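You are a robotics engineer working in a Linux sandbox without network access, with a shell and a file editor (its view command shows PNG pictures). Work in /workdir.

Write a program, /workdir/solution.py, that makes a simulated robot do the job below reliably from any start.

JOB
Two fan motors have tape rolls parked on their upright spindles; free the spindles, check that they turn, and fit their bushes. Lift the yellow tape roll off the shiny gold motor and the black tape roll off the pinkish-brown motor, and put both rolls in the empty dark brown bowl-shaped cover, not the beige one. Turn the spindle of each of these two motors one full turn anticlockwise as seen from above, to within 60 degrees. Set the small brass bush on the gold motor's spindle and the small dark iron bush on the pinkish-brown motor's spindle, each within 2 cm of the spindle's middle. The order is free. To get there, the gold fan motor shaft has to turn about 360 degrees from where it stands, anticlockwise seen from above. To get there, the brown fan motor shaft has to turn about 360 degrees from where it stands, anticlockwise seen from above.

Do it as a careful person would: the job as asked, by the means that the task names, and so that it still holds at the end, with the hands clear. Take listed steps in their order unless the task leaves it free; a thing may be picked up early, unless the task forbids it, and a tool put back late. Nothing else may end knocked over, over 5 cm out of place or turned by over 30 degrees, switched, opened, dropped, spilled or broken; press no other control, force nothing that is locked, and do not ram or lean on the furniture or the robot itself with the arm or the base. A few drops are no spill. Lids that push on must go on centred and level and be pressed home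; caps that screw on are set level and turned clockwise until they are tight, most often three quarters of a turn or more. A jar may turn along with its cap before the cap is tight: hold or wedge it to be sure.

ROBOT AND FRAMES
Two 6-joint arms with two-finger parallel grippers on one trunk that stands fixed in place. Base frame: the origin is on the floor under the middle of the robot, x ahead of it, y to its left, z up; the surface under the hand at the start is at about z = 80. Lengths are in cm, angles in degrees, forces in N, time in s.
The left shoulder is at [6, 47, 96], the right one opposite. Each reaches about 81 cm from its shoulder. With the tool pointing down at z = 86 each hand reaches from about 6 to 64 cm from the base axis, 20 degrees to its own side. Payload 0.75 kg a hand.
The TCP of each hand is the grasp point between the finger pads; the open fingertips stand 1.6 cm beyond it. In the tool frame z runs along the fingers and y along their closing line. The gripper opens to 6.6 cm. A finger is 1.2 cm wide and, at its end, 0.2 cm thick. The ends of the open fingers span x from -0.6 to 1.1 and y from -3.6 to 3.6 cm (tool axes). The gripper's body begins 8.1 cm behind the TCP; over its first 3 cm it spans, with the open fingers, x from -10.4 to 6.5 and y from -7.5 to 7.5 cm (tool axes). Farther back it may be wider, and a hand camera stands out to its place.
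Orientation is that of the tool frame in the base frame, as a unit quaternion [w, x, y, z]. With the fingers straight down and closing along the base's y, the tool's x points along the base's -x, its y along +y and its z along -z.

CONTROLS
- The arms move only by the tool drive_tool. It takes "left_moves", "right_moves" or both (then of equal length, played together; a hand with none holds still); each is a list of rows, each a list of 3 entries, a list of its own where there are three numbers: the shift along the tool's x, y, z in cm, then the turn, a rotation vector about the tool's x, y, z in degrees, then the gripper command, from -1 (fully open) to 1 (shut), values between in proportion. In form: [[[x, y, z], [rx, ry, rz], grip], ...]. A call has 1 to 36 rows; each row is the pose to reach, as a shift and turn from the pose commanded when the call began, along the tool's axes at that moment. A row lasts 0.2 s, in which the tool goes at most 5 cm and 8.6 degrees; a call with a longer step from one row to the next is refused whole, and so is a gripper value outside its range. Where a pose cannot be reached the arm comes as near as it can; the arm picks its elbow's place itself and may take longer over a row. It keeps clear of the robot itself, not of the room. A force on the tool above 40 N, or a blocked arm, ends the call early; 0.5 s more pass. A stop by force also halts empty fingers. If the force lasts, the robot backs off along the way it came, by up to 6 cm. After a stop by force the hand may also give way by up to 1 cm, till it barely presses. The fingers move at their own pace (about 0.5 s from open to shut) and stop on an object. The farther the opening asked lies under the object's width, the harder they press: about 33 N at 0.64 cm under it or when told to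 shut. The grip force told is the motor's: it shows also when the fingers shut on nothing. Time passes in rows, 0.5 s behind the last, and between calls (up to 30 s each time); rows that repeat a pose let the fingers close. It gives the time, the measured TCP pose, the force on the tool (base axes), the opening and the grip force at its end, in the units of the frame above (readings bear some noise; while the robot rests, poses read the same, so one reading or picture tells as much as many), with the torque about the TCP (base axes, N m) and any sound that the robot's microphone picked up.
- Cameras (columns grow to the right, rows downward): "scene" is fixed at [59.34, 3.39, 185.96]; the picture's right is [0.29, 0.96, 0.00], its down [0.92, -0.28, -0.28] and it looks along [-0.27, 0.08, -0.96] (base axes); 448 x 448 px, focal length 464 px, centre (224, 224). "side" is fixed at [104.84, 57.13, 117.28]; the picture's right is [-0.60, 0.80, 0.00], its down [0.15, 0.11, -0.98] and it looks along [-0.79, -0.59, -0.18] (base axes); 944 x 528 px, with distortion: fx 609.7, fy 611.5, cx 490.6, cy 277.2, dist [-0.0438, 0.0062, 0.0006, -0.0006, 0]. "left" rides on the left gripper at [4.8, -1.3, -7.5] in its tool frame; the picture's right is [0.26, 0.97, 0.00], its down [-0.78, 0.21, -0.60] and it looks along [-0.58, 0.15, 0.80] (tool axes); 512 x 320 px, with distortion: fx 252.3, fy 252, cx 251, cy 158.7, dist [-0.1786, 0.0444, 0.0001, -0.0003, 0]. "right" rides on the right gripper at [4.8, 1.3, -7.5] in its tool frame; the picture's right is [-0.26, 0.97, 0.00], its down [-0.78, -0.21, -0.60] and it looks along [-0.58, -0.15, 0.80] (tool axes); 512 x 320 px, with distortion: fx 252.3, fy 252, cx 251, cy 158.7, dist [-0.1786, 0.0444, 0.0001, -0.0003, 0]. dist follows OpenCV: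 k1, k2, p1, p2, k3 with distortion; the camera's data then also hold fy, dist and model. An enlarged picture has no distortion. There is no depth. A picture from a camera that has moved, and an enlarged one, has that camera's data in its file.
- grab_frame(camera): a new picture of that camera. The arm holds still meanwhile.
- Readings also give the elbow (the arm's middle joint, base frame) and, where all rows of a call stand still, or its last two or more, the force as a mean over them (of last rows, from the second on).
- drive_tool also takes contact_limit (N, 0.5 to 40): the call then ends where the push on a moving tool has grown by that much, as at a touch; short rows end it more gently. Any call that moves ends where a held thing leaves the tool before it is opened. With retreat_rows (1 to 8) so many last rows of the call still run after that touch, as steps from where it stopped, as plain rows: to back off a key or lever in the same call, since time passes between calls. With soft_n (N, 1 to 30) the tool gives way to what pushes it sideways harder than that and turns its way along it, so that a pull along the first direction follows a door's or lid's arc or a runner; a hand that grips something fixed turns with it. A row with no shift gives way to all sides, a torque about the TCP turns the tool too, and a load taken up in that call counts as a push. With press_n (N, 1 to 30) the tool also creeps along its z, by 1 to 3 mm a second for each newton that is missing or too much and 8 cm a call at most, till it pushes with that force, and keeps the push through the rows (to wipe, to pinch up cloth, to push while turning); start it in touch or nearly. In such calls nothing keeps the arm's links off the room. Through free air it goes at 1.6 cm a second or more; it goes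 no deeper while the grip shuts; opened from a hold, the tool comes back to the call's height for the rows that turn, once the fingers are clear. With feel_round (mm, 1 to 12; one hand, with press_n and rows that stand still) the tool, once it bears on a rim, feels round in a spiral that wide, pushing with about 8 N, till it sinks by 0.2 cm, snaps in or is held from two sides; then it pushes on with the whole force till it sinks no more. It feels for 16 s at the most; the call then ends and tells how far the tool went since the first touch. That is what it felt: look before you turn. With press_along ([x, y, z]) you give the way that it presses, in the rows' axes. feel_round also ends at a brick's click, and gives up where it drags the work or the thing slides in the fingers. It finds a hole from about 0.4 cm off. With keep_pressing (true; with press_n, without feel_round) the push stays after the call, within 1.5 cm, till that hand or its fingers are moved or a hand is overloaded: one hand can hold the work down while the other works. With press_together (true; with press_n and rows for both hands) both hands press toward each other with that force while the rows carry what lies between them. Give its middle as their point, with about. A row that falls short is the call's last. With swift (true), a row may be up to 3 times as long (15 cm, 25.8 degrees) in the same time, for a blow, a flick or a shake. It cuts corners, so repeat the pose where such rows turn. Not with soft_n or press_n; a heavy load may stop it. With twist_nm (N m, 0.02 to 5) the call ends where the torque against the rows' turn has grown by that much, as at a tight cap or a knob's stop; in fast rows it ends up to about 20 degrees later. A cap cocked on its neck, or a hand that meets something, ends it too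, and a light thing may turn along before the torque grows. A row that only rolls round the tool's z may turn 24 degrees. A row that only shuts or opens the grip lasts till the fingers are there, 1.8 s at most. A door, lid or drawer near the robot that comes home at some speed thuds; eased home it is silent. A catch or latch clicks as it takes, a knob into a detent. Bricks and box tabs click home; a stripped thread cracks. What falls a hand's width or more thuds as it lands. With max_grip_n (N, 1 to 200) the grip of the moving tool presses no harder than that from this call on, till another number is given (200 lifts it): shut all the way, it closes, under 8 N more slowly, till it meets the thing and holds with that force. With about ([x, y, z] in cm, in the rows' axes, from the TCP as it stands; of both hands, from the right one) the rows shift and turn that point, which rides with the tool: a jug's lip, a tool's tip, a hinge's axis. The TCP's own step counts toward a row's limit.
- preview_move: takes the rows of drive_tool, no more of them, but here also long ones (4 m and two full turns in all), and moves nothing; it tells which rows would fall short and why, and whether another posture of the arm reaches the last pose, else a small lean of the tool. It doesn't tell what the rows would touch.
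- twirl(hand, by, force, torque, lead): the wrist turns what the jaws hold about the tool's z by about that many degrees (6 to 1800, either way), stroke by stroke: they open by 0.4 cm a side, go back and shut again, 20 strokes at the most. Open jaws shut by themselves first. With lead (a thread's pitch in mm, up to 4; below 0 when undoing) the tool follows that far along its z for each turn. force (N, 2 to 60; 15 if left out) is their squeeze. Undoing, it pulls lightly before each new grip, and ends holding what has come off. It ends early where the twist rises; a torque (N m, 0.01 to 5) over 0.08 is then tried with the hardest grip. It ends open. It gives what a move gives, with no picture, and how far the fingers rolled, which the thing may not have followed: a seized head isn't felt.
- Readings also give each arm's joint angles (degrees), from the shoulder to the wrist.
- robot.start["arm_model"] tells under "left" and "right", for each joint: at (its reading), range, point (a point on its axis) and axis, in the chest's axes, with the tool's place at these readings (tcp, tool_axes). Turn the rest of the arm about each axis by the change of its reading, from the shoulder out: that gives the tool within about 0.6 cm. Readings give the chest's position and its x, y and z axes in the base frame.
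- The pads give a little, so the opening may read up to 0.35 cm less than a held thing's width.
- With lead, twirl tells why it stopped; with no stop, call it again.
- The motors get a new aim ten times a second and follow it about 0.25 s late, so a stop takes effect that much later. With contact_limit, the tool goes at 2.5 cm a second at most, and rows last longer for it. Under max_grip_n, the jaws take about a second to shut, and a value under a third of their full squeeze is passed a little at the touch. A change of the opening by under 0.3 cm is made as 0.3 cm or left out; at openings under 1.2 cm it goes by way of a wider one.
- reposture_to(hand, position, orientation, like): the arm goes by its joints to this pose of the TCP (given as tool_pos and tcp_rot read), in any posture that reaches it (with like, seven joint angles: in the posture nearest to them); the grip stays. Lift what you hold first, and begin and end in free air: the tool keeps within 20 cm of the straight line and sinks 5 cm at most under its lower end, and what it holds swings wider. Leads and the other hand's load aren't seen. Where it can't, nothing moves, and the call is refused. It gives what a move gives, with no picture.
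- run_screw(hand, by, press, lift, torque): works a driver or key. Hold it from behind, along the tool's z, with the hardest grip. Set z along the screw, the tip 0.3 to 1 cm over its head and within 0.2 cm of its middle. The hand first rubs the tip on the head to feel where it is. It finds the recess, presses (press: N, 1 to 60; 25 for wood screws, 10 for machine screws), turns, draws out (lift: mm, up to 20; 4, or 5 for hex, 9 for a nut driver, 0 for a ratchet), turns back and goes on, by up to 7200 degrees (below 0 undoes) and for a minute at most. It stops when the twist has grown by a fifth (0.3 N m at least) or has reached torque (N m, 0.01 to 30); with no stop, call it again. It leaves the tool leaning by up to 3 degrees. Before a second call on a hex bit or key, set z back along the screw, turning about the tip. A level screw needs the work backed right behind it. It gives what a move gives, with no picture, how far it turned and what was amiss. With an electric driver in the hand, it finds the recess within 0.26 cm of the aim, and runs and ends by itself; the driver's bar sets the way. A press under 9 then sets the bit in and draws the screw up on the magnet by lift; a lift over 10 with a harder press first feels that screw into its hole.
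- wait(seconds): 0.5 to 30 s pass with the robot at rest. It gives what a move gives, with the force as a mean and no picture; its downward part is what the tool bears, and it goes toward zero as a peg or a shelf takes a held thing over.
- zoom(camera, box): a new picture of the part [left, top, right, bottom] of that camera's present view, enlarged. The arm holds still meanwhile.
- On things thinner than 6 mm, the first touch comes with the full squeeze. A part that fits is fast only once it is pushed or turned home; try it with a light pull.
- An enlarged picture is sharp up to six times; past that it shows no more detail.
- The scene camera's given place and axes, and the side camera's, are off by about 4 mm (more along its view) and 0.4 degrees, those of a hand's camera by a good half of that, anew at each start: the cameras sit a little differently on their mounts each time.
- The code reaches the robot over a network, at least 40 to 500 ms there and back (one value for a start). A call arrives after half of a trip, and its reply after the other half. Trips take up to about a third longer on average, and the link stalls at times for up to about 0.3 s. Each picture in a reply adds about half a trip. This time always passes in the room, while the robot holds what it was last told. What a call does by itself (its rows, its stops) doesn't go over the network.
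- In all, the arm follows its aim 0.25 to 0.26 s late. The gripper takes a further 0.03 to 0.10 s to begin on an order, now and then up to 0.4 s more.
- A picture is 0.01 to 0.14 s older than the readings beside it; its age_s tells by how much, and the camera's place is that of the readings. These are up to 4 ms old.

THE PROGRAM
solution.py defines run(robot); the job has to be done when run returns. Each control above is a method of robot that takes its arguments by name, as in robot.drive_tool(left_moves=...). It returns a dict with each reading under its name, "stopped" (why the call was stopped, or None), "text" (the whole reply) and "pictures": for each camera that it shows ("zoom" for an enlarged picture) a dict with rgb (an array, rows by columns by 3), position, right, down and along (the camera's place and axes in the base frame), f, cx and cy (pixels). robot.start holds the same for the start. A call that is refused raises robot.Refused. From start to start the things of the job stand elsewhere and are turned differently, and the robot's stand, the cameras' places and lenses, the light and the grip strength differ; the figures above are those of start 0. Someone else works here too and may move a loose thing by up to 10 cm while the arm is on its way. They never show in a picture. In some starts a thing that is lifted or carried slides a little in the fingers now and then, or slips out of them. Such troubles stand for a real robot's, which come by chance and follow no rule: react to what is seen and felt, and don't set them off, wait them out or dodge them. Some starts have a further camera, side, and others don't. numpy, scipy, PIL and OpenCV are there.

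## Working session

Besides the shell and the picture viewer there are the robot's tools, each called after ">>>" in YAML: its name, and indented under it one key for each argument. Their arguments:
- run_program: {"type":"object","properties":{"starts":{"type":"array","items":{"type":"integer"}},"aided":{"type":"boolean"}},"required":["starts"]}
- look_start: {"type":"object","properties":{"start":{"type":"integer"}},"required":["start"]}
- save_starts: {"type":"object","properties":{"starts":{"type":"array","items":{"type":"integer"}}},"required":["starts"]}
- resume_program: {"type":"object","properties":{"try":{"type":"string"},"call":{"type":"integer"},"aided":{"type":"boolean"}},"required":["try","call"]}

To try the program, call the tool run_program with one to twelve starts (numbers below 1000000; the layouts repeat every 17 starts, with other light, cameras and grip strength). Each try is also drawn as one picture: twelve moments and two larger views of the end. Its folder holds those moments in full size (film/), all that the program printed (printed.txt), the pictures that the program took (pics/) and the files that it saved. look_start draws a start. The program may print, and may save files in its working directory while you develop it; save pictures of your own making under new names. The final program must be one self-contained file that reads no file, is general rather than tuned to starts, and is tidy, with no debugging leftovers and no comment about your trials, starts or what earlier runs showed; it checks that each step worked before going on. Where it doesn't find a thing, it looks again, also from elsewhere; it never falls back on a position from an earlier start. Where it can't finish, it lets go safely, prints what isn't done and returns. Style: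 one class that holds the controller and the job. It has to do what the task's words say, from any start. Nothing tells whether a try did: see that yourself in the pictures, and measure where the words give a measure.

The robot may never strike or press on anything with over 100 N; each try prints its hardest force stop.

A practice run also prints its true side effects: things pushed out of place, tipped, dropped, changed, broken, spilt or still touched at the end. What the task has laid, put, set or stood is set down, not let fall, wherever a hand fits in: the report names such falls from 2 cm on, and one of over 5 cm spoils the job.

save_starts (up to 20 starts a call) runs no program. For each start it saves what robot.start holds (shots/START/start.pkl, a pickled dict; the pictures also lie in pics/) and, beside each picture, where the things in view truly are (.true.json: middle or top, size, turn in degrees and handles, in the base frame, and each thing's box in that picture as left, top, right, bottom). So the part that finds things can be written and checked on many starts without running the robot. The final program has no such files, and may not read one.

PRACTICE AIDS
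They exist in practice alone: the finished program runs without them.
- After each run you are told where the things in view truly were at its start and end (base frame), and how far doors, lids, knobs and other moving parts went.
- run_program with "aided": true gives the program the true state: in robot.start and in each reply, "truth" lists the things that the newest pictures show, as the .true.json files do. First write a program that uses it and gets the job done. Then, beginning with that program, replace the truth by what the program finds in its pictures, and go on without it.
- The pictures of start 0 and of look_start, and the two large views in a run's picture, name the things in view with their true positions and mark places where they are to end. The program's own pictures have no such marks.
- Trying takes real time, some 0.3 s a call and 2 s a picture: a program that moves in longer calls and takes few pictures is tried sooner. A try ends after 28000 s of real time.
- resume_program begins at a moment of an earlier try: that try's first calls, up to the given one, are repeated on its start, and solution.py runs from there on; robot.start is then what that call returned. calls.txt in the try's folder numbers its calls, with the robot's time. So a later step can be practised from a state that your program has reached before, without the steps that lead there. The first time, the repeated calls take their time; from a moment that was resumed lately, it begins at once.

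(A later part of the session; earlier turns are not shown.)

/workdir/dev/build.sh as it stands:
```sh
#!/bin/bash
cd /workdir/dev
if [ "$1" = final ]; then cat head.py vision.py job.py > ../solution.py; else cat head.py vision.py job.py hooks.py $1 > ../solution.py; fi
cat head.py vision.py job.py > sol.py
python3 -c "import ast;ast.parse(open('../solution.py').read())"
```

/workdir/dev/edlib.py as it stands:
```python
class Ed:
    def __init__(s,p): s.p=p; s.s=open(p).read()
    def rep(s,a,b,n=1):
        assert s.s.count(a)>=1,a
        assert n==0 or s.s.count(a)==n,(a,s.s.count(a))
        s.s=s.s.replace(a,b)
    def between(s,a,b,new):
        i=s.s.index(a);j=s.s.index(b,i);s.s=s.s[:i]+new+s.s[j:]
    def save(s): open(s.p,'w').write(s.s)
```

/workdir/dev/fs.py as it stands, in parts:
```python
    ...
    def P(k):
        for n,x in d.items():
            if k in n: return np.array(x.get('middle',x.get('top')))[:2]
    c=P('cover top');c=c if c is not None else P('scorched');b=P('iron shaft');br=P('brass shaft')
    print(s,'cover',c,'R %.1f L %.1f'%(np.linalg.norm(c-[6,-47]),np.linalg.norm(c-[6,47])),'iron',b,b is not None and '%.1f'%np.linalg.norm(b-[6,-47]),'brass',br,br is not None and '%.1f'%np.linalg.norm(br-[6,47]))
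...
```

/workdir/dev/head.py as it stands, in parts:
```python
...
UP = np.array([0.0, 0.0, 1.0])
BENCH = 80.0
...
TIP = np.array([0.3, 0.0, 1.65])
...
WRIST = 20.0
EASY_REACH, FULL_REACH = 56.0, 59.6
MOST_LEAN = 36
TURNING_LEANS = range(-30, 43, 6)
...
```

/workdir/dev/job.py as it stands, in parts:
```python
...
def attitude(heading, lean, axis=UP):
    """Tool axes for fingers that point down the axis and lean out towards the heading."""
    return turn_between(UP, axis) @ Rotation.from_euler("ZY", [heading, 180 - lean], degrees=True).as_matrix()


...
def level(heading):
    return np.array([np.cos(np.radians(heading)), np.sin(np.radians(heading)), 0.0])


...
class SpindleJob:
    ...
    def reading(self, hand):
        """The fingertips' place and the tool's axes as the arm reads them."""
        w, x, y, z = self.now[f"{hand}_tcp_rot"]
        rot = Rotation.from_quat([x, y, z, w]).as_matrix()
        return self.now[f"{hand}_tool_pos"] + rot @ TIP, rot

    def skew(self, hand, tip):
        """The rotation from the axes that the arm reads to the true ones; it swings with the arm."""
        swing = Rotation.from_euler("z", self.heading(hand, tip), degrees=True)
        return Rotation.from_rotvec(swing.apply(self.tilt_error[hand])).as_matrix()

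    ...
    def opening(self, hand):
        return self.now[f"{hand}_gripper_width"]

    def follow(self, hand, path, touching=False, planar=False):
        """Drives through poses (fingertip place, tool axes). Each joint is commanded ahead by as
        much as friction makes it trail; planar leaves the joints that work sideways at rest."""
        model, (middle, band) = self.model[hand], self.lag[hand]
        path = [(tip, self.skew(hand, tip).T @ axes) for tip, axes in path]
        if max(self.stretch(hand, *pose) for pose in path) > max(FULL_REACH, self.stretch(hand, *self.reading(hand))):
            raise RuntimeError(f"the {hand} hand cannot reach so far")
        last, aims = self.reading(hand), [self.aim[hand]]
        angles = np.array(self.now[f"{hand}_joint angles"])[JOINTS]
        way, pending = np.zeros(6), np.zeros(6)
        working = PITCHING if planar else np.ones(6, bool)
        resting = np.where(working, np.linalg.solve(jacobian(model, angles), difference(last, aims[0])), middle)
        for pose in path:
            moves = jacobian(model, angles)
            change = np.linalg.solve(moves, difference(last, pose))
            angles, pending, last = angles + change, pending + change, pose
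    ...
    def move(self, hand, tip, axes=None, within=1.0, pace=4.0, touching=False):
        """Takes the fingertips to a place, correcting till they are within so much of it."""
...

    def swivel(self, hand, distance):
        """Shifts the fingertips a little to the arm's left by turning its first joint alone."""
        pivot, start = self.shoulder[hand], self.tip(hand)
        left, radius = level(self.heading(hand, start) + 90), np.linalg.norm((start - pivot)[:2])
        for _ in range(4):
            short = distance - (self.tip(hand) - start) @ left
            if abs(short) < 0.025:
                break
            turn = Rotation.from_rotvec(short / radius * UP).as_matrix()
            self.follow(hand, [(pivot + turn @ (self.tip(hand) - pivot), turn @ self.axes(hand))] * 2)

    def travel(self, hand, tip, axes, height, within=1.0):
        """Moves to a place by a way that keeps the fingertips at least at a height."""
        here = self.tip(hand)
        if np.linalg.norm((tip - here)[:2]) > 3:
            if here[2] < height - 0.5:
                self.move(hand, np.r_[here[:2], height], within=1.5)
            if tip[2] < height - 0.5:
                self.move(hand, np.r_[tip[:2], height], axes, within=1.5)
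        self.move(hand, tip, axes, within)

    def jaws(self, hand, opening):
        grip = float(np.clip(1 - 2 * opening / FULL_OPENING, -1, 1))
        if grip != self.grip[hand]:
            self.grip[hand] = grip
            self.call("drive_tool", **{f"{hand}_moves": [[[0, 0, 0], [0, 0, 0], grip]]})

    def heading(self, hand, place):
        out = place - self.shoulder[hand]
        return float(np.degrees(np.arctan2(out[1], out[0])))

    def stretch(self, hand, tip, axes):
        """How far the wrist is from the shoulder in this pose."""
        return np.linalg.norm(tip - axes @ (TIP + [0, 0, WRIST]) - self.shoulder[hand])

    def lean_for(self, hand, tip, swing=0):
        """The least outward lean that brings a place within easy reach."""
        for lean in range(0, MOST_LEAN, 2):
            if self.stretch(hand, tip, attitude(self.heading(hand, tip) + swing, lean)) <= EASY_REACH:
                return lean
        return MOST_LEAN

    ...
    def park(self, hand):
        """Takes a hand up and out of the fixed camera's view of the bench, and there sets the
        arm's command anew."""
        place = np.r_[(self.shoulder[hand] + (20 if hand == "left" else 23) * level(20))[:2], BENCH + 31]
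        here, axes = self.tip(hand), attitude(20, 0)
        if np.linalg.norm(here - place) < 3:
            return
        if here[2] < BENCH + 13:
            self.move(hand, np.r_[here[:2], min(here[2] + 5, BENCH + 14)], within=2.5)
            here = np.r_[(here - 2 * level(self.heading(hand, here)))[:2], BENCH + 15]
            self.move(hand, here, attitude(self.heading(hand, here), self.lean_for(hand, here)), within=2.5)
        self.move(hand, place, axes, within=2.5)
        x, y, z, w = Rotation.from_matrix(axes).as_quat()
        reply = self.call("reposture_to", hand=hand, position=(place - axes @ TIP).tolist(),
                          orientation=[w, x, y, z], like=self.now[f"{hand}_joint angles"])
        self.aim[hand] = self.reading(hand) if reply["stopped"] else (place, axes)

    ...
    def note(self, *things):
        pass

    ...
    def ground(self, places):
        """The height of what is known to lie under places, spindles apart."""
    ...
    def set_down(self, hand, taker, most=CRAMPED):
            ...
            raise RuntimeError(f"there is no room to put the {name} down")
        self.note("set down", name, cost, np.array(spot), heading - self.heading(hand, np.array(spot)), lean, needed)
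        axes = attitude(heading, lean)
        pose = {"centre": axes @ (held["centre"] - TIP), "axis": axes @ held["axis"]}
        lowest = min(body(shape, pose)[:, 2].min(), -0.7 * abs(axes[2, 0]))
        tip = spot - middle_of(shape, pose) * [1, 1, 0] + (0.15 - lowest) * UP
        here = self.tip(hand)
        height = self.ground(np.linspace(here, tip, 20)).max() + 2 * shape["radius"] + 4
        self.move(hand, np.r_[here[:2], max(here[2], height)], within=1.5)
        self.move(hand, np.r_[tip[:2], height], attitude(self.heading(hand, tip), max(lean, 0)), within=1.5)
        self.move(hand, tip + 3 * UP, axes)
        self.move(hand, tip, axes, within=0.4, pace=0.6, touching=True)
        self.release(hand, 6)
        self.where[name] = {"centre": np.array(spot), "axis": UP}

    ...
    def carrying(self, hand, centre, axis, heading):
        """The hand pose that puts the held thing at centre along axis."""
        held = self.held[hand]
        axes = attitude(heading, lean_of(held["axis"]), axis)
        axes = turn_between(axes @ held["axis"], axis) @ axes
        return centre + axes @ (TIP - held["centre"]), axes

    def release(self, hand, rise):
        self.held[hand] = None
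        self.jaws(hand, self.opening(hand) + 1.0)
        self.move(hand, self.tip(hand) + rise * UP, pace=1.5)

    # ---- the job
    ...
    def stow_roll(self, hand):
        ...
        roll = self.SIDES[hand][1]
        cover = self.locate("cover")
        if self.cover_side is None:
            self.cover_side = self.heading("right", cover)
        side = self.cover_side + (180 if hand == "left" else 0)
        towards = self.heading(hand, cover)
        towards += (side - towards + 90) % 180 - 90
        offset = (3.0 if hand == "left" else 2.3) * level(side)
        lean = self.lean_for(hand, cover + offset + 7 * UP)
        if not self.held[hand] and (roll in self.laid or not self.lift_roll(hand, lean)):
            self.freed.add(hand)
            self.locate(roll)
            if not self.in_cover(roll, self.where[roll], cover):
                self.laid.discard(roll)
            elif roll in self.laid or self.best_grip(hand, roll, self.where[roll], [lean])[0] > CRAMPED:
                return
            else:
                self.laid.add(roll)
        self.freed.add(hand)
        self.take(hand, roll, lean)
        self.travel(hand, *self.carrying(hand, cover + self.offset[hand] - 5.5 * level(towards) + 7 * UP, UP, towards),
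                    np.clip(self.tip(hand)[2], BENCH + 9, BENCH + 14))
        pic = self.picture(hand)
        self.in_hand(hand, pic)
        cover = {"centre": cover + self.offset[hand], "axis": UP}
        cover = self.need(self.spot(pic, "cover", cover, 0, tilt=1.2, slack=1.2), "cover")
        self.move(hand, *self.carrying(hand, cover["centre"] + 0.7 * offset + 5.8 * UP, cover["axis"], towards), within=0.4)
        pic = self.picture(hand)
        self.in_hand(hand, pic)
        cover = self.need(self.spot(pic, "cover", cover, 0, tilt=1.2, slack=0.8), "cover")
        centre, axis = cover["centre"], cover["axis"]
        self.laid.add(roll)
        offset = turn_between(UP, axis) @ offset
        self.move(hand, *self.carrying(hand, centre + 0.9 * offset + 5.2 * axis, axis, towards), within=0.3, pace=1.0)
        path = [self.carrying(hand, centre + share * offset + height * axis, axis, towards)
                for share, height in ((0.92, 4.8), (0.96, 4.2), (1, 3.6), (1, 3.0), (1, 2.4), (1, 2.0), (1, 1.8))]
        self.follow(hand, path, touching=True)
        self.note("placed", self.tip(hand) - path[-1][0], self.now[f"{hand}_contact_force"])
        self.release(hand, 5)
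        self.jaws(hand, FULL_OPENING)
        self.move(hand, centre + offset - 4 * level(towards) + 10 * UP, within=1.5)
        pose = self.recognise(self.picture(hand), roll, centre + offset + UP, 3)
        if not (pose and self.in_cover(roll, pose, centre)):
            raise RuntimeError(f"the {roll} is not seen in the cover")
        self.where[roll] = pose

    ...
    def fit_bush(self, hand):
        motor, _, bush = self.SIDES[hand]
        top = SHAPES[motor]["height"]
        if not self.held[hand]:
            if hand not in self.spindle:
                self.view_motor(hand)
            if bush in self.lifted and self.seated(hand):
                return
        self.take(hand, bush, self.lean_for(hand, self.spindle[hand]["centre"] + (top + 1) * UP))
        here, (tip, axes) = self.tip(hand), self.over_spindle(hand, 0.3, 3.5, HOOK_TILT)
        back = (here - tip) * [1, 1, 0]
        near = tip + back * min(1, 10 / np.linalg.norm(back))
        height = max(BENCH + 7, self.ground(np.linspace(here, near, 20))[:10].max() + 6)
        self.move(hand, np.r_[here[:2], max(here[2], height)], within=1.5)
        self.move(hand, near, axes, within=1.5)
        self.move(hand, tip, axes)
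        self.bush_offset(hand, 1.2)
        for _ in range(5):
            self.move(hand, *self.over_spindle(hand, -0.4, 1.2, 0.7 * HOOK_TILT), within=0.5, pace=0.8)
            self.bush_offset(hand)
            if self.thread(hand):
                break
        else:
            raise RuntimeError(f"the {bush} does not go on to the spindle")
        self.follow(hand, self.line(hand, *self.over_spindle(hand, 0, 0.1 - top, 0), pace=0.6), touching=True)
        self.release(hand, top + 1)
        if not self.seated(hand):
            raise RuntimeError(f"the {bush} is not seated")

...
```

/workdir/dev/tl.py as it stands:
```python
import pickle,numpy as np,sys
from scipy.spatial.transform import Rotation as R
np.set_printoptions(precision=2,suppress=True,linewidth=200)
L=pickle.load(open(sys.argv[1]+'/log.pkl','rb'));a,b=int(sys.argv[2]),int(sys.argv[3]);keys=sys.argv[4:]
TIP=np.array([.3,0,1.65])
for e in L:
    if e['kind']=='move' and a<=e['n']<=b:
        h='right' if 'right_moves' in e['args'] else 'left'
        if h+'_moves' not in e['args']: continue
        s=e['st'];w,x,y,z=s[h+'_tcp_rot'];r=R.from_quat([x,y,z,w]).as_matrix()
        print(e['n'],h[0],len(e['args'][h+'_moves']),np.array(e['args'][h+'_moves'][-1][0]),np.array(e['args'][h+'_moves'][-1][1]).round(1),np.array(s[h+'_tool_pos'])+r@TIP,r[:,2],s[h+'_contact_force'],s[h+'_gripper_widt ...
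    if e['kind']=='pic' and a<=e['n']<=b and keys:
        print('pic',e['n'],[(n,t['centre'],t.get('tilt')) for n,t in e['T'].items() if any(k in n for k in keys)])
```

```bash
cd /workdir; head -c 700 $(ls shots/12/pics/*scene.true.json)
```

```text
{"time_s": 0.0, "things": [{"name": "yellow tape roll", "centre": [53.5, 35.2, 87.3], "size": [4.0, 4.0, 1.8], "yaw": -90.0, "tilt": 0, "foot_top_z": [86.4, 88.2], "box": [330, 156, 350, 176]}, {"name": "cover", "top": [37.6, 14.8, 80.4], "size": [7.1, 7.1], "yaw": -94.0}, {"name": "insulating tape roll", "centre": [48.0, -7.0, 89.3], "size": [6.0, 5.7, 1.8], "yaw": -90.0, "tilt": 0, "foot_top_z": [88.4, 90.2], "box": [197, 297, 227, 328]}, {"name": "gold fan motor shaft", "centre": [53.5, 35.2, 87.9], "handles": [[53.5, 35.2, 88.5]], "moves": "turns", "axis": [0.0, 0.0, 1.0], "pivot": [53.5, 35.2, 85.8], "now": 0.0, "shut_open": [0.0, 360.0], "box": [336, 159, 345, 169]}, {"name": "brown fa
```

```bash
cd /workdir; sed -i "s/x.get('middle',x.get('top'))/x.get('centre',x.get('top'))/; s/c=P('cover top');c=c if c is not None else P('scorched')/c=P('cover')/" dev/fs.py; sed -i "s/t\['centre'\]/t.get('centre')/" dev/tl.py; python3 dev/fs.py
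```

```text
0 cover [37.  9.] R 64.0 L 49.0 iron [ 33.3 -10.1] 45.9 brass [25.5 13.5] 38.8
1 cover [33.3  4.5] R 58.3 L 50.5 iron [ 29.4 -11.1] 42.9 brass [29.5 16.3] 38.7
2 cover [34.3  7.2] R 61.1 L 48.8 iron [22.9 -7.4] 43.1 brass [34.9 19.2] 40.1
3 cover [30.8  6. ] R 58.5 L 47.9 iron [ 22.8 -13.5] 37.5 brass [36.4 17.2] 42.6
4 cover [37.  9.] R 64.0 L 49.0 iron [29.1 -1.9] 50.7 brass [23.2  9.7] 41.1
5 cover [37.  9.] R 64.0 L 49.0 iron [ 28.  -11.7] 41.6 brass [24.5 15.5] 36.5
6 cover [37.  9.] R 64.0 L 49.0 iron [30.6 -2.2] 51.1 brass [22.8 14.1] 36.9
7 cover [34.9  6.1] R 60.5 L 50.1 iron [28.3 -9.6] 43.5 brass [23.5 19.2] 32.8
8 cover [35.4  7.7] R 62.1 L 49.1 iron [ 23.7 -19.1] 33.0 brass [37.7 21.3] 40.8
9 cover [41.4  7.7] R 65.2 L 52.9 iron [30.9 -8.5] 45.9 brass [37.5 20.2] 41.4
10 cover [42.  9.] R 66.6 L 52.3 iron [29.2  1.9] 54.1 brass [38.6 21. ] 41.7
11 cover [37.  9.] R 64.0 L 49.0 iron [ 23.8 -15.6] 36.1 brass [26.3 12.3] 40.2
12 cover [37.6 14.8] R 69.4 L 45.1 iron [22.1  9.9] 59.1 brass [27.2 20.3] 34.1
13 cover [36.8  6.3] R 61.6 L 51.0 iron [25.6  7.8] 58.2 brass [24.8 17.4] 35.1
14 cover [37.9 14.5] R 69.3 L 45.5 iron [28.4 -7.7] 45.2 brass [21.8 21.2] 30.3
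15 cover [43.2  9. ] R 67.2 L 53.2 iron [ 28.5 -11.9] 41.7 brass [29.9  6.9] 46.7
16 cover [33.1  7.7] R 61.0 L 47.7 iron [ 32.6 -13. ] 43.2 brass [28.8 33.6] 26.4
25 6 [20.8 30.4 32.6]
30 8 [26.5 33.3 35.8]
35 12 [25.  35.  36.5]
40 10 [29.1 31.6 33.6]
45 22 [14.9 28.3 31.5]
50 55 [ 9.8 28.1 34.6]
55 401 [21.1 27.1 33.4]
60 500 [19.3 25.9 32.4]
65 283 [10.1 24.1 30. ]
70 496 [13.9 23.3 26.6]
75 202 [11.  21.5 26.5]
80 152 [10.7 20.8 24.5]
85 197 [ 9.8 18.7 21.5]
[(57, 29, '014_start5', 132), (42, 34, '014_start5', 134), (46, 32, '014_start5', 138), (25, 33, '014_start5', 148), (25, 33, '014_start5', 150), (37, 35, '014_start5', 151), (38, 36, '014_start5', 153), (43, 29, '014_start5', 190), (41, 29, '014_start5', 193), (40, 29, '014_start5', 194), (37, 31, '014_start5', 198), (35, 29, '014_start5', 201), (31, 32, '014_start5', 241), (27, 33, '014_start5', 256), (158, 33, '014_start5', 259), (161, 37, '014_start5', 289), (161, 34, '014_start5', 290), (161, 32, '014_start5', 291), (161, 32, '014_start5', 292), (161, 30, '014_start5', 293), (161, 31, '014_start5', 294), (161, 30, '014_start5', 295), (161, 29, '014_start5', 296), (161, 29, '014_start5', 297), (161, 30, '014_start5', 298), (161, 29, '014_start5', 299), (56, 29, '015_start10', 30), (56, 31, '015_start11', 148), (57, 29, '015_start11', 149), (60, 31, '015_start4', 181), (55, 30, '015_start4', 187), (59, 30, '015_start4', 211), (59, 32, '015_start4', 212), (40, 31, '019_start14', 149), (58, 30, '019_start14', 158), (64, 29, '019_start14', 183), (63, 30, '019_start146', 187), (50, 35, '019_start15', 139), (59, 30, '019_start15', 164), (59, 29, '019_start15', 168), (60, 29, '019_start15', 176), (62, 30, '019_start16', 163), (64, 29, '019_start16', 180), (64, 32, '019_start9', 178), (61, 30, '022_start22', 223), (63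, 29, '022_start23', 177), (53, 30, '022_start27', 140), (54, 34, '022_start27', 141), (56, 33, '022_start27', 143), (62, 29, '022_start27', 176), (66, 30, '022_start27', 241), (59, 30, '022_start28', 169), (59, 30, '022_start28', 174), (32, 36, '022_start29', 155)]
```

```bash
cd /workdir/dev; cat > e23.py <<'EOF'
from edlib import Ed
e=Ed('head.py')
e.rep('MOST_LEAN = 36','MOST_LEAN = 40')
e.save()
e=Ed('job.py')
e.rep('''        path = [(tip, self.skew(hand, tip).T @ axes) for tip, axes in path]
        if max(self.stretch(hand, *pose) for pose in path) > max(FULL_REACH, self.stretch(hand, *self.reading(hand))):
            raise RuntimeError(f"the {hand} hand cannot reach so far")
''','''        most = max(FULL_REACH, self.stretch(hand, self.tip(hand), self.axes(hand)))
        if max(self.stretch(hand, *pose) for pose in path) > most:
            raise RuntimeError(f"the {hand} hand cannot reach so far")
        path = [(tip, self.skew(hand, tip).T @ axes) for tip, axes in path]
''')
e.rep('''        return np.linalg.norm(tip - axes @ (TIP + [0, 0, WRIST]) - self.shoulder[hand])''',
'''        return np.linalg.norm(tip - self.skew(hand, tip).T @ axes @ (TIP + [0, 0, WRIST]) - self.shoulder[hand])''')
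e.rep('''    def swivel(self''','''    def rise(self, hand, height, within=1.0, pace=4.0):
        """Takes the fingertips up to a height, drawing them in only as far as the reach requires."""
        tip, axes = self.tip(hand), self.axes(hand)
        if tip[2] < height - 0.5:
            tip, inwards = np.r_[tip[:2], height], -level(self.heading(hand, tip))
            self.move(hand, tip + 1.2 * max(self.stretch(hand, tip, axes) - FULL_REACH + 1, 0) * inwards, axes, within, pace)

    def swivel(self''')
e.rep('''        here = self.tip(hand)
        if np.linalg.norm((tip - here)[:2]) > 3:
            if here[2] < height - 0.5:
                self.move(hand, np.r_[here[:2], height], within=1.5)
''','''        if np.linalg.norm((tip - self.tip(hand))[:2]) > 3:
            self.rise(hand, height, within=1.5)
''')
e.rep('''            self.move(hand, np.r_[here[:2], min(here[2] + 5, BENCH + 14)], within=2.5)
''','''            self.rise(hand, min(here[2] + 5, BENCH + 14), within=2.5)
''')
e.rep('''        self.move(hand, np.r_[here[:2], max(here[2], height)], within=1.5)
        self.move(hand, np.r_[tip[:2], height]''','''        self.rise(hand, height, within=1.5)
        self.move(hand, np.r_[tip[:2], height]''')
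e.rep('''        height = max(BENCH + 7, self.ground(np.linspace(here, near, 20))[:10].max() + 6)
        self.move(hand, np.r_[here[:2], max(here[2], height)], within=1.5)
''','''        self.rise(hand, max(BENCH + 7, self.ground(np.linspace(here, near, 20))[:10].max() + 6), within=1.5)
''')
e.rep('''    def release(self, hand, rise):
        self.held[hand] = None
        self.jaws(hand, self.opening(hand) + 1.0)
        self.move(hand, self.tip(hand) + rise * UP, pace=1.5)
''','''    def release(self, hand, clear):
        self.held[hand] = None
        self.jaws(hand, self.opening(hand) + 1.0)
        self.rise(hand, self.tip(hand)[2] + clear, pace=1.5)
''')
e.rep('''        lean = self.lean_for(hand, cover + offset + 7 * UP)
''','''        lean = min(self.lean_for(hand, cover + offset + 7 * UP), MOST_LEAN - 4)
        if self.stretch(hand, cover + offset + 5 * UP, attitude(towards, lean)) > EASY_REACH + 2:
            lean, offset = MOST_LEAN, 0.8 * offset
''')
e.rep('''        self.move(hand, *self.carrying(hand, cover["centre"] + 0.7 * offset + 5.8 * UP, cover["axis"], towards), within=0.4)
''','''        far = self.stretch(hand, *self.carrying(hand, cover["centre"] + offset + 5.2 * UP, UP, towards)) - FULL_REACH + 1
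        offset = offset * np.clip(1 - far / np.linalg.norm(offset), 0.3, 1)
        self.move(hand, *self.carrying(hand, cover["centre"] + 0.7 * offset + 5.8 * UP, cover["axis"], towards), within=0.4)
''')
e.rep('''self.note("placed", self.tip''','''self.note("placed", far, offset, self.tip''')
e.save()
EOF
python3 e23.py && ./build.sh; cat ../runs/022_start27/notes.txt | sed -n '/gripped iron/,/set down/p' | cut -c1-160; grep -n "grip right" ../runs/022_start27/notes.txt
```

```text
[204 309s] gripped iron bush 2.40
[206 311s] spot iron bush [29.06 2.97 83.09] [0.12 -1.83] 0.66 0.74 [67.00 58.83 53.79] 86.00
[206 311s] in hand [-0.29 -0.06 2.09] [-13.70 -0.32]
[206 311s] set down iron bush 0.92 [34.10 -3.10 80.00] 0.00 12 13.83
[223 336s] gripped iron bush 2.46
[225 338s] spot iron bush [33.93 -3.15 83.14] [1.04 0.11] 0.77 0.76 [64.98 58.10 52.32] 86.00
[225 338s] in hand [0.38 -0.01 2.01] [-15.53 0.19]
[229 343s] spot iron bush [52.71 -11.79 93.96] [-7.14 -6.28] 0.77 0.75 [79.89 75.64 67.53] 86.00
[229 343s] in hand [0.38 -0.02 2.01] [-15.39 0.11]
[229 343s] spot brown motor [52.64 -11.94 88.66] [0.56 -0.25] 0.69 0.72 [166 141 139] 86.00
[229 343s] offset [0.12 0.12 3.30] [-9.77 -0.19]
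[231 345s] spot iron bush [52.29 -12.40 91.90] [-5.22 -3.84] 0.73 0.75 [77.50 73.88 65.92] 86.00
[231 345s] in hand [0.38 -0.02 2.02] [-15.38 0.45]
[231 345s] spot brown motor [52.69 -11.95 88.64] [0.46 -0.30] 0.64 0.45 [169 149 146] 86.00
[231 345s] offset [-0.60 -0.08 1.26] [-6.67 0.58]
[233 347s] spot iron bush [52.37 -12.08 91.29] [-7.37 -6.66] 0.70 0.75 [72.07 67.82 62.37] 86.00
[233 347s] in hand [0.38 -0.02 2.02] [-15.44 0.17]
[233 347s] spot brown motor [52.66 -11.94 88.66] [0.33 -0.43] 0.58 0.43 [165 142 142] 86.00
[233 347s] offset [-0.32 0.09 0.63] [-9.90 -0.35]
[238 352s] spot iron bush [52.33 -12.24 91.38] [-7.33 -6.46] 0.74 0.75 [81.54 77.42 70.02] 86.00
[238 352s] in hand [0.38 -0.02 2.02] [-15.36 0.26]
[238 352s] spot brown motor [52.67 -11.96 88.68] [0.20 -0.57] 0.61 0.42 [185 157 159] 86.00
[238 352s] offset [-0.43 0.01 0.70] [-9.57 -0.19]
[240 356s] spot iron bush [52.76 -11.92 89.84] [0.68 -0.14] 0.64 0.73 [88.90 84.08 75.60] 86.00
[240 356s] in hand [0.40 -0.02 2.00] [-16.28 0.38]
[240 356s] spot brown motor [52.73 -11.93 88.61] [0.05 -0.32] 0.66 0.31 [196 174 176] 86.00
[240 356s] offset [0.04 0.00 -0.77] [0.61 -0.23]
[240 356s] THREAD [-0.43 0.01 0.70] -> [0.04 0.00 -0.77] [-15.4, -11.7, -3.4]
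[246 363s] spot brown motor [52.71 -11.95 88.55] [0.37 -0.00] 0.68 0.70 [168 142 140] 86.00
[246 363s] spot iron bush [52.78 -11.93 88.45] [0.67 -0.30] 0.55 1.00 [89.24 85.28 75.47] 86.00
[246 363s] SEAT [0.07 0.01 -0.10] 0.55
86:[192 292s] grip right [1.07 0.00 16.00]
89:[197 299s] grip right [1.07 0.00 16.00]
95:[212 321s] grip right [1.07 0.00 16.00]
98:[216 324s] grip right [1.07 0.00 16.00]
```

>>> run_program:
  starts: [29,31,32,46,48,33]
  aided: true

```text
start 29: the program ran to its end; ended at 521 s after 301 calls; force stops 0; side effects: none; picture: runs/023_start29/film.png
truly, at the start (base frame, cm): yellow tape roll middle [53.5, 35.2, 87.3], turned -90.0 degrees; cover top [37.6, 14.8, 80.4], turned -94.0 degrees; insulating tape roll middle [48.0, -7.0, 89.3], turned -90.0 degrees; gold fan motor shaft middle [53.5, 35.2, 87.9], turned to 0.0 degrees (shut 0.0, open 360.0); brown fan motor shaft middle [48.0, -7.0, 89.5], turned to 0.0 degrees (shut 0.0, open 360.0); brass shaft bush middle [27.2, 20.3, 80.7], turned -15.0 degrees; gold fan motor middle [53.5, 35.2, 83.3], turned -70.0 degrees; iron shaft bush middle [22.1, 9.9, 80.7], turned -1.0 degrees; brown fan motor middle [48.0, -7.0, 84.2], turned -90.0 degrees; scorched motor cover middle [37.6, 14.8, 82.2], turned -94.0 degrees; yellow screwdriver middle [33.5, 32.3, 81.2], turned 85.0 degrees; teal nose pliers middle [35.0, 41.5, 80.8], turned -5.0 degrees; teal nose pliers handle middle [33.3, 43.8, 81.6], turned to 1.0 degrees (shut 0.0, open 34.0); red nose pliers middle [35.5, 44.5, 80.5], turned -15.0 degrees; red nose pliers handle middle [34.6, 46.9, 80.5], turned to 2.0 degrees (shut 0.0, open 34.0); threading wire middle [59.3, 22.9, 80.5], turned -90.0 degrees
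truly, at the end (base frame, cm): yellow tape roll middle [35.8, 12.3, 82.0], turned 178.0 degrees; cover top [37.6, 14.8, 80.4], turned -94.0 degrees; insulating tape roll middle [38.8, 16.5, 82.3], turned -77.0 degrees; gold fan motor shaft middle [53.5, 35.2, 87.9], turned to 355.3 degrees (shut 0.0, open 360.0); brown fan motor shaft middle [48.0, -7.0, 89.5], turned to 371.4 degrees (shut 0.0, open 360.0); brass shaft bush middle [53.5, 35.2, 87.1], turned 20.0 degrees; gold fan motor middle [53.5, 35.2, 83.3], turned -70.0 degrees; iron shaft bush middle [22.1, 9.9, 80.7], turned -1.0 degrees; brown fan motor middle [48.0, -7.0, 84.2], turned -90.0 degrees; bottle cap middle [34.7, 69.7, 109.3], turned -30.0 degrees; water bottle middle [34.7, 69.7, 94.9], turned -30.0 degrees; pink combination pliers middle [32.8, 55.6, 80.7], turned -19.0 degrees; pink combination pliers handle middle [31.7, 58.9, 80.7], turned to 5.0 degrees (shut 0.0, open 34.0); teal nose pliers handle middle [33.3, 43.8, 81.6], turned to 1.0 degrees (shut 0.0, open 34.0); slate fan motor shaft middle [51.8, 55.5, 92.0], turned to 0.0 degrees (shut 0.0, open 360.0); red nose pliers handle middle [34.6, 46.9, 80.5], turned to 2.0 degrees (shut 0.0, open 34.0)
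truly, parts that move: gold fan motor shaft turns from 0 (shut) to 360 (open) degrees: 0 at the start, 0 to 370.9 on the way, 355.3 at the end; brown fan motor shaft turns from 0 (shut) to 360 (open) degrees: 0 at the start, 0 to 371.4 on the way, 371.4 at the end; teal nose pliers handle turns from 0 (shut) to 34 (open) degrees: 1 at the start, 1 to 1 on the way, 1 at the end; red nose pliers handle turns from 0 (shut) to 34 (open) degrees: 2 at the start, 2 to 2 on the way, 2 at the end; pink combination pliers handle turns from 0 (shut) to 34 (open) degrees: 5 at the start, 5 to 5 on the way, 5 at the end; slate fan motor shaft turns from 0 (shut) to 360 (open) degrees: 0 at the start, 0 to 0 on the way, 0 at the end; tool drawer slides from 0 (shut) to 300 (open) mm: 0 at the start, 0 to 0 on the way, 0 at the end; capacitor drawer slides from 0 (shut) to 300 (open) mm: 0 at the start, 0 to 0 on the way, 0 at the end
Trouble: the iron bush is not where it was looked for.
Trouble: the iron bush is not where it was looked for.
Trouble: the iron bush is not where it was looked for.
Trouble: the iron bush is not where it was looked for.
Trouble: the iron bush is not where it was looked for.
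Trouble: the iron bush is not where it was looked for.
Not done: fitting the iron bush.

start 31: the program ran to its end; ended at 379 s after 233 calls; force stops 0; side effects: none; picture: runs/023_start31/film.png
truly, at the start (base frame, cm): yellow tape roll middle [53.5, 35.2, 87.3], turned -90.0 degrees; cover top [37.9, 14.5, 80.4], turned -5.0 degrees; insulating tape roll middle [48.0, -7.0, 89.3], turned -90.0 degrees; gold fan motor shaft middle [53.5, 35.2, 87.9], turned to 0.0 degrees (shut 0.0, open 360.0); brown fan motor shaft middle [48.0, -7.0, 89.5], turned to 0.0 degrees (shut 0.0, open 360.0); brass shaft bush middle [21.8, 21.2, 80.7], turned 1.0 degrees; gold fan motor middle [53.5, 35.2, 83.3], turned -70.0 degrees; iron shaft bush middle [28.4, -7.7, 80.7], turned -21.0 degrees; brown fan motor middle [48.0, -7.0, 84.2], turned -90.0 degrees; scorched motor cover middle [37.9, 14.5, 82.2], turned -5.0 degrees; yellow screwdriver middle [33.5, 32.3, 81.2], turned 85.0 degrees; teal nose pliers middle [35.0, 41.5, 80.8], turned -5.0 degrees; teal nose pliers handle middle [33.3, 43.8, 81.6], turned to 1.0 degrees (shut 0.0, open 34.0); red nose pliers middle [35.5, 44.5, 80.5], turned -15.0 degrees; red nose pliers handle middle [34.6, 46.9, 80.5], turned to 2.0 degrees (shut 0.0, open 34.0); threading wire middle [59.3, 22.9, 80.5], turned -90.0 degrees
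truly, at the end (base frame, cm): yellow tape roll middle [36.3, 11.6, 82.0], turned 163.0 degrees; cover top [37.7, 14.2, 80.4], turned -5.0 degrees; insulating tape roll middle [38.9, 15.9, 82.3], turned -73.0 degrees; gold fan motor shaft middle [53.6, 35.2, 87.9], turned to 362.6 degrees (shut 0.0, open 360.0); brown fan motor shaft middle [47.8, -7.3, 89.5], turned to 374.2 degrees (shut 0.0, open 360.0); brass shaft bush middle [53.6, 35.2, 87.1], turned -13.0 degrees; gold fan motor middle [53.6, 35.2, 83.3], turned -70.0 degrees; iron shaft bush middle [47.8, -7.3, 89.1], turned -37.0 degrees; brown fan motor middle [47.8, -7.3, 84.2], turned -91.0 degrees; water bottle middle [34.7, 69.7, 94.9], turned -30.0 degrees; pink combination pliers middle [32.8, 55.6, 80.7], turned -19.0 degrees; pink combination pliers handle middle [31.7, 58.9, 80.7], turned to 5.0 degrees (shut 0.0, open 34.0); teal nose pliers handle middle [33.3, 43.8, 81.6], turned to 1.0 degrees (shut 0.0, open 34.0); slate fan motor shaft middle [51.8, 55.5, 92.0], turned to 0.0 degrees (shut 0.0, open 360.0); red nose pliers handle middle [34.6, 46.9, 80.5], turned to 2.0 degrees (shut 0.0, open 34.0); red nose pliers middle [35.5, 44.5, 80.5], turned -15.0 degrees
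truly, parts that move: gold fan motor shaft turns from 0 (shut) to 360 (open) degrees: 0 at the start, 0 to 363.1 on the way, 362.6 at the end; brown fan motor shaft turns from 0 (shut) to 360 (open) degrees: 0 at the start, 0 to 374.2 on the way, 374.2 at the end; teal nose pliers handle turns from 0 (shut) to 34 (open) degrees: 1 at the start, 1 to 1 on the way, 1 at the end; red nose pliers handle turns from 0 (shut) to 34 (open) degrees: 2 at the start, 2 to 2 on the way, 2 at the end; pink combination pliers handle turns from 0 (shut) to 34 (open) degrees: 5 at the start, 5 to 5 on the way, 5 at the end; slate fan motor shaft turns from 0 (shut) to 360 (open) degrees: 0 at the start, 0 to 0 on the way, 0 at the end; capacitor drawer slides from 0 (shut) to 300 (open) mm: 0 at the start, 0 to 0 on the way, 0 at the end; tool drawer slides from 0 (shut) to 300 (open) mm: 0 at the start, 0 to 0 on the way, 0 at the end

start 32: the program ran to its end; ended at 285 s after 215 calls; force stops 0; side effects: none; picture: runs/023_start32/film.png
truly, at the start (base frame, cm): yellow tape roll middle [58.5, 30.2, 87.3], turned -90.0 degrees; cover top [43.2, 9.0, 80.4], turned 92.0 degrees; insulating tape roll middle [53.0, -12.0, 89.3], turned -90.0 degrees; gold fan motor shaft middle [58.5, 30.2, 87.9], turned to 0.0 degrees (shut 0.0, open 360.0); brown fan motor shaft middle [53.0, -12.0, 89.5], turned to 0.0 degrees (shut 0.0, open 360.0); brass shaft bush middle [29.9, 6.9, 80.7], turned 119.0 degrees; gold fan motor middle [58.5, 30.2, 83.3], turned -70.0 degrees; iron shaft bush middle [28.5, -11.9, 80.7], turned 129.0 degrees; brown fan motor middle [53.0, -12.0, 84.2], turned -90.0 degrees; yellow screwdriver middle [38.5, 27.3, 81.2], turned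 85.0 degrees; scorched motor cover middle [43.2, 9.0, 82.2], turned 92.0 degrees; teal nose pliers middle [40.0, 36.5, 80.8], turned -5.0 degrees; teal nose pliers handle middle [38.3, 38.8, 81.6], turned to 1.0 degrees (shut 0.0, open 34.0); red nose pliers middle [40.5, 39.5, 80.5], turned -15.0 degrees; red nose pliers handle middle [39.6, 41.9, 80.5], turned to 2.0 degrees (shut 0.0, open 34.0)
truly, at the end (base frame, cm): yellow tape roll middle [41.4, 6.7, 82.0], turned 166.0 degrees; cover top [43.2, 9.0, 80.4], turned 92.0 degrees; insulating tape roll middle [44.5, 10.9, 82.4], turned -69.0 degrees; gold fan motor shaft middle [58.4, 30.3, 87.9], turned to 373.8 degrees (shut 0.0, open 360.0); brown fan motor shaft middle [53.0, -12.0, 89.5], turned to 363.4 degrees (shut 0.0, open 360.0); brass shaft bush middle [58.4, 30.2, 87.1], turned 143.0 degrees; gold fan motor middle [58.4, 30.3, 83.3], turned -70.0 degrees; iron shaft bush middle [53.0, -12.0, 89.1], turned 107.0 degrees; brown fan motor middle [53.0, -12.0, 84.2], turned -90.0 degrees; bottle cap middle [39.7, 64.7, 109.3], turned -30.0 degrees; water bottle middle [39.7, 64.7, 94.9], turned -30.0 degrees; pink combination pliers middle [37.8, 50.6, 80.7], turned -19.0 degrees; pink combination pliers handle middle [36.7, 53.9, 80.7], turned to 5.0 degrees (shut 0.0, open 34.0); teal nose pliers handle middle [38.3, 38.8, 81.6], turned to 1.0 degrees (shut 0.0, open 34.0); red nose pliers handle middle [39.6, 41.9, 80.5], turned to 2.0 degrees (shut 0.0, open 34.0); red nose pliers middle [40.5, 39.5, 80.5], turned -15.0 degrees
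truly, parts that move: gold fan motor shaft turns from 0 (shut) to 360 (open) degrees: 0 at the start, 0 to 373.8 on the way, 373.8 at the end; brown fan motor shaft turns from 0 (shut) to 360 (open) degrees: 0 at the start, 0 to 363.7 on the way, 363.4 at the end; teal nose pliers handle turns from 0 (shut) to 34 (open) degrees: 1 at the start, 1 to 1 on the way, 1 at the end; red nose pliers handle turns from 0 (shut) to 34 (open) degrees: 2 at the start, 2 to 2 on the way, 2 at the end; pink combination pliers handle turns from 0 (shut) to 34 (open) degrees: 5 at the start, 5 to 5 on the way, 5 at the end; slate fan motor shaft turns from 0 (shut) to 360 (open) degrees: 0 at the start, 0 to 0 on the way, 0 at the end; capacitor drawer slides from 0 (shut) to 300 (open) mm: 0 at the start, 0 to 0 on the way, 0 at the end; tool drawer slides from 0 (shut) to 300 (open) mm: 0 at the start, 0 to 0 on the way, 0 at the end

start 46: the program ran to its end; ended at 366 s after 245 calls; force stops 0; side effects: none; picture: runs/023_start46/film.png
truly, at the start (base frame, cm): yellow tape roll middle [53.5, 35.2, 87.3], turned -90.0 degrees; cover top [37.6, 14.8, 80.4], turned -94.0 degrees; insulating tape roll middle [48.0, -7.0, 89.3], turned -90.0 degrees; gold fan motor shaft middle [53.5, 35.2, 87.9], turned to 0.0 degrees (shut 0.0, open 360.0); brown fan motor shaft middle [48.0, -7.0, 89.5], turned to 0.0 degrees (shut 0.0, open 360.0); brass shaft bush middle [27.2, 20.3, 80.7], turned -15.0 degrees; gold fan motor middle [53.5, 35.2, 83.3], turned -70.0 degrees; iron shaft bush middle [22.1, 9.9, 80.7], turned -1.0 degrees; brown fan motor middle [48.0, -7.0, 84.2], turned -90.0 degrees; scorched motor cover middle [37.6, 14.8, 82.2], turned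 -94.0 degrees; yellow screwdriver middle [33.5, 32.3, 81.2], turned 85.0 degrees; teal nose pliers middle [35.0, 41.5, 80.8], turned -5.0 degrees; teal nose pliers handle middle [33.3, 43.8, 81.6], turned to 1.0 degrees (shut 0.0, open 34.0); red nose pliers middle [35.5, 44.5, 80.5], turned -15.0 degrees; red nose pliers handle middle [34.6, 46.9, 80.5], turned to 2.0 degrees (shut 0.0, open 34.0); threading wire middle [59.3, 22.9, 80.5], turned -90.0 degrees
truly, at the end (base frame, cm): yellow tape roll middle [35.8, 12.0, 82.0], turned 177.0 degrees; cover top [37.5, 14.6, 80.4], turned -94.0 degrees; insulating tape roll middle [38.2, 16.6, 82.4], turned -74.0 degrees; gold fan motor shaft middle [53.5, 35.2, 87.9], turned to 355.8 degrees (shut 0.0, open 360.0); brown fan motor shaft middle [48.0, -7.1, 89.5], turned to 372.0 degrees (shut 0.0, open 360.0); brass shaft bush middle [53.5, 35.2, 87.1], turned 7.0 degrees; gold fan motor middle [53.5, 35.2, 83.3], turned -70.0 degrees; iron shaft bush middle [47.9, -7.1, 89.1], turned -114.0 degrees; brown fan motor middle [48.0, -7.1, 84.2], turned -90.0 degrees; bottle cap middle [34.7, 69.7, 109.3], turned -30.0 degrees; water bottle middle [34.7, 69.7, 94.9], turned -30.0 degrees; pink combination pliers middle [32.8, 55.6, 80.7], turned -19.0 degrees; pink combination pliers handle middle [31.7, 58.9, 80.7], turned to 5.0 degrees (shut 0.0, open 34.0); teal nose pliers handle middle [33.3, 43.8, 81.6], turned to 1.0 degrees (shut 0.0, open 34.0); slate fan motor shaft middle [51.8, 55.5, 92.0], turned to 0.0 degrees (shut 0.0, open 360.0); red nose pliers handle middle [34.6, 46.9, 80.5], turned to 2.0 degrees (shut 0.0, open 34.0)
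truly, parts that move: gold fan motor shaft turns from 0 (shut) to 360 (open) degrees: 0 at the start, 0 to 363.4 on the way, 355.8 at the end; brown fan motor shaft turns from 0 (shut) to 360 (open) degrees: 0 at the start, 0 to 372 on the way, 372 at the end; teal nose pliers handle turns from 0 (shut) to 34 (open) degrees: 1 at the start, 1 to 1 on the way, 1 at the end; red nose pliers handle turns from 0 (shut) to 34 (open) degrees: 2 at the start, 2 to 2 on the way, 2 at the end; pink combination pliers handle turns from 0 (shut) to 34 (open) degrees: 5 at the start, 5 to 5 on the way, 5 at the end; slate fan motor shaft turns from 0 (shut) to 360 (open) degrees: 0 at the start, 0 to 0 on the way, 0 at the end; tool drawer slides from 0 (shut) to 300 (open) mm: 0 at the start, 0 to 0 on the way, 0 at the end; capacitor drawer slides from 0 (shut) to 300 (open) mm: 0 at the start, 0 to 0 on the way, 0 at the end
Trouble: the iron bush slipped out of the fingers.

start 48: the program ran to its end; ended at 331 s after 233 calls; force stops 0; side effects: none; picture: runs/023_start48/film.png
truly, at the start (base frame, cm): yellow tape roll middle [53.5, 35.2, 87.3], turned -90.0 degrees; cover top [37.9, 14.5, 80.4], turned -5.0 degrees; insulating tape roll middle [48.0, -7.0, 89.3], turned -90.0 degrees; gold fan motor shaft middle [53.5, 35.2, 87.9], turned to 0.0 degrees (shut 0.0, open 360.0); brown fan motor shaft middle [48.0, -7.0, 89.5], turned to 0.0 degrees (shut 0.0, open 360.0); brass shaft bush middle [21.8, 21.2, 80.7], turned 1.0 degrees; gold fan motor middle [53.5, 35.2, 83.3], turned -70.0 degrees; iron shaft bush middle [28.4, -7.7, 80.7], turned -21.0 degrees; brown fan motor middle [48.0, -7.0, 84.2], turned -90.0 degrees; yellow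 screwdriver middle [33.5, 32.3, 81.2], turned 85.0 degrees; scorched motor cover middle [37.9, 14.5, 82.2], turned -5.0 degrees; teal nose pliers middle [35.0, 41.5, 80.8], turned -5.0 degrees; teal nose pliers handle middle [33.3, 43.8, 81.6], turned to 1.0 degrees (shut 0.0, open 34.0); red nose pliers middle [35.5, 44.5, 80.5], turned -15.0 degrees; red nose pliers handle middle [34.6, 46.9, 80.5], turned to 2.0 degrees (shut 0.0, open 34.0); slate fan motor shaft middle [51.8, 55.5, 92.0], turned to 0.0 degrees (shut 0.0, open 360.0)
truly, at the end (base frame, cm): yellow tape roll middle [36.6, 11.6, 82.0], turned 176.0 degrees; cover top [37.8, 14.3, 80.4], turned -5.0 degrees; insulating tape roll middle [38.9, 16.1, 82.3], turned -73.0 degrees; gold fan motor shaft middle [53.5, 35.2, 87.9], turned to 378.9 degrees (shut 0.0, open 360.0); brown fan motor shaft middle [48.0, -7.0, 89.5], turned to 373.0 degrees (shut 0.0, open 360.0); brass shaft bush middle [53.5, 35.2, 87.1], turned -15.0 degrees; gold fan motor middle [53.5, 35.2, 83.3], turned -70.0 degrees; iron shaft bush middle [48.0, -7.0, 89.1], turned -35.0 degrees; brown fan motor middle [48.0, -7.0, 84.2], turned -90.0 degrees; bottle cap middle [34.7, 69.7, 109.3], turned -30.0 degrees; water bottle middle [34.7, 69.7, 94.9], turned -30.0 degrees; pink combination pliers middle [32.8, 55.6, 80.7], turned -19.0 degrees; pink combination pliers handle middle [31.7, 58.9, 80.7], turned to 5.0 degrees (shut 0.0, open 34.0); teal nose pliers handle middle [33.3, 43.8, 81.6], turned to 1.0 degrees (shut 0.0, open 34.0); slate fan motor shaft middle [51.8, 55.5, 92.0], turned to 0.0 degrees (shut 0.0, open 360.0); red nose pliers handle middle [34.6, 46.9, 80.5], turned to 2.0 degrees (shut 0.0, open 34.0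)
truly, parts that move: gold fan motor shaft turns from 0 (shut) to 360 (open) degrees: 0 at the start, 0 to 378.9 on the way, 378.9 at the end; brown fan motor shaft turns from 0 (shut) to 360 (open) degrees: 0 at the start, 0 to 373 on the way, 373 at the end; teal nose pliers handle turns from 0 (shut) to 34 (open) degrees: 1 at the start, 1 to 1 on the way, 1 at the end; red nose pliers handle turns from 0 (shut) to 34 (open) degrees: 2 at the start, 2 to 2 on the way, 2 at the end; slate fan motor shaft turns from 0 (shut) to 360 (open) degrees: 0 at the start, 0 to 0 on the way, 0 at the end; pink combination pliers handle turns from 0 (shut) to 34 (open) degrees: 5 at the start, 5 to 5 on the way, 5 at the end; capacitor drawer slides from 0 (shut) to 300 (open) mm: 0 at the start, 0 to 0 on the way, 0 at the end

start 33: the program ran to its end; ended at 302 s after 228 calls; force stops 0; side effects: none; picture: runs/023_start33/film.png
truly, at the start (base frame, cm): yellow tape roll middle [58.5, 30.2, 87.3], turned -90.0 degrees; cover top [33.1, 7.7, 80.4], turned -165.0 degrees; insulating tape roll middle [53.0, -12.0, 89.3], turned -90.0 degrees; gold fan motor shaft middle [58.5, 30.2, 87.9], turned to 0.0 degrees (shut 0.0, open 360.0); brown fan motor shaft middle [53.0, -12.0, 89.5], turned to 0.0 degrees (shut 0.0, open 360.0); brass shaft bush middle [28.8, 33.6, 80.7], turned 43.0 degrees; gold fan motor middle [58.5, 30.2, 83.3], turned -70.0 degrees; iron shaft bush middle [32.6, -13.0, 80.7], turned -179.0 degrees; brown fan motor middle [53.0, -12.0, 84.2], turned -90.0 degrees; bottle cap middle [39.7, 64.7, 109.3], turned -30.0 degrees; water bottle middle [39.7, 64.7, 94.9], turned -30.0 degrees; scorched motor cover middle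 [33.1, 7.7, 82.2], turned -165.0 degrees; worn ball bearing middle [36.0, 73.5, 80.5], turned 0.0 degrees; worn ball bearing middle [35.0, 80.5, 80.5], turned 30.0 degrees; worn ball bearing middle [40.0, 76.5, 80.5], turned -60.0 degrees; pink combination pliers handle middle [36.7, 53.9, 80.7], turned to 5.0 degrees (shut 0.0, open 34.0)
truly, at the end (base frame, cm): yellow tape roll middle [31.6, 5.2, 82.0], turned 171.0 degrees; cover top [33.1, 7.7, 80.4], turned -165.0 degrees; insulating tape roll middle [34.4, 9.6, 82.4], turned -63.0 degrees; gold fan motor shaft middle [58.5, 30.2, 87.9], turned to 363.5 degrees (shut 0.0, open 360.0); brown fan motor shaft middle [52.8, -12.2, 89.5], turned to 362.2 degrees (shut 0.0, open 360.0); brass shaft bush middle [58.6, 30.2, 87.1], turned 53.0 degrees; gold fan motor middle [58.5, 30.2, 83.3], turned -70.0 degrees; iron shaft bush middle [52.8, -12.2, 89.1], turned 167.0 degrees; brown fan motor middle [52.8, -12.2, 84.2], turned -91.0 degrees; bottle cap middle [39.7, 64.7, 109.3], turned -30.0 degrees; water bottle middle [39.7, 64.7, 94.9], turned -30.0 degrees; pink combination pliers middle [37.8, 50.6, 80.7], turned -19.0 degrees; pink combination pliers handle middle [36.7, 53.9, 80.7], turned to 5.0 degrees (shut 0.0, open 34.0); teal nose pliers handle middle [38.3, 38.8, 81.6], turned to 1.0 degrees (shut 0.0, open 34.0); red nose pliers handle middle [39.6, 41.9, 80.5], turned to 2.0 degrees (shut 0.0, open 34.0); red nose pliers middle [40.5, 39.5, 80.5], turned -15.0 degrees
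truly, parts that move: gold fan motor shaft turns from 0 (shut) to 360 (open) degrees: 0 at the start, 0 to 367 on the way, 363.5 at the end; brown fan motor shaft turns from 0 (shut) to 360 (open) degrees: 0 at the start, 0 to 363.4 on the way, 362.2 at the end; pink combination pliers handle turns from 0 (shut) to 34 (open) degrees: 5 at the start, 5 to 5 on the way, 5 at the end; teal nose pliers handle turns from 0 (shut) to 34 (open) degrees: 1 at the start, 1 to 1 on the way, 1 at the end; red nose pliers handle turns from 0 (shut) to 34 (open) degrees: 2 at the start, 2 to 2 on the way, 2 at the end; slate fan motor shaft turns from 0 (shut) to 360 (open) degrees: 0 at the start, 0 to 0 on the way, 0 at the end; capacitor drawer slides from 0 (shut) to 300 (open) mm: 0 at the start, 0 to 0 on the way, 0 at the end; tool drawer slides from 0 (shut) to 300 (open) mm: 0 at the start, 0 to 0 on the way, 0 at the end
```

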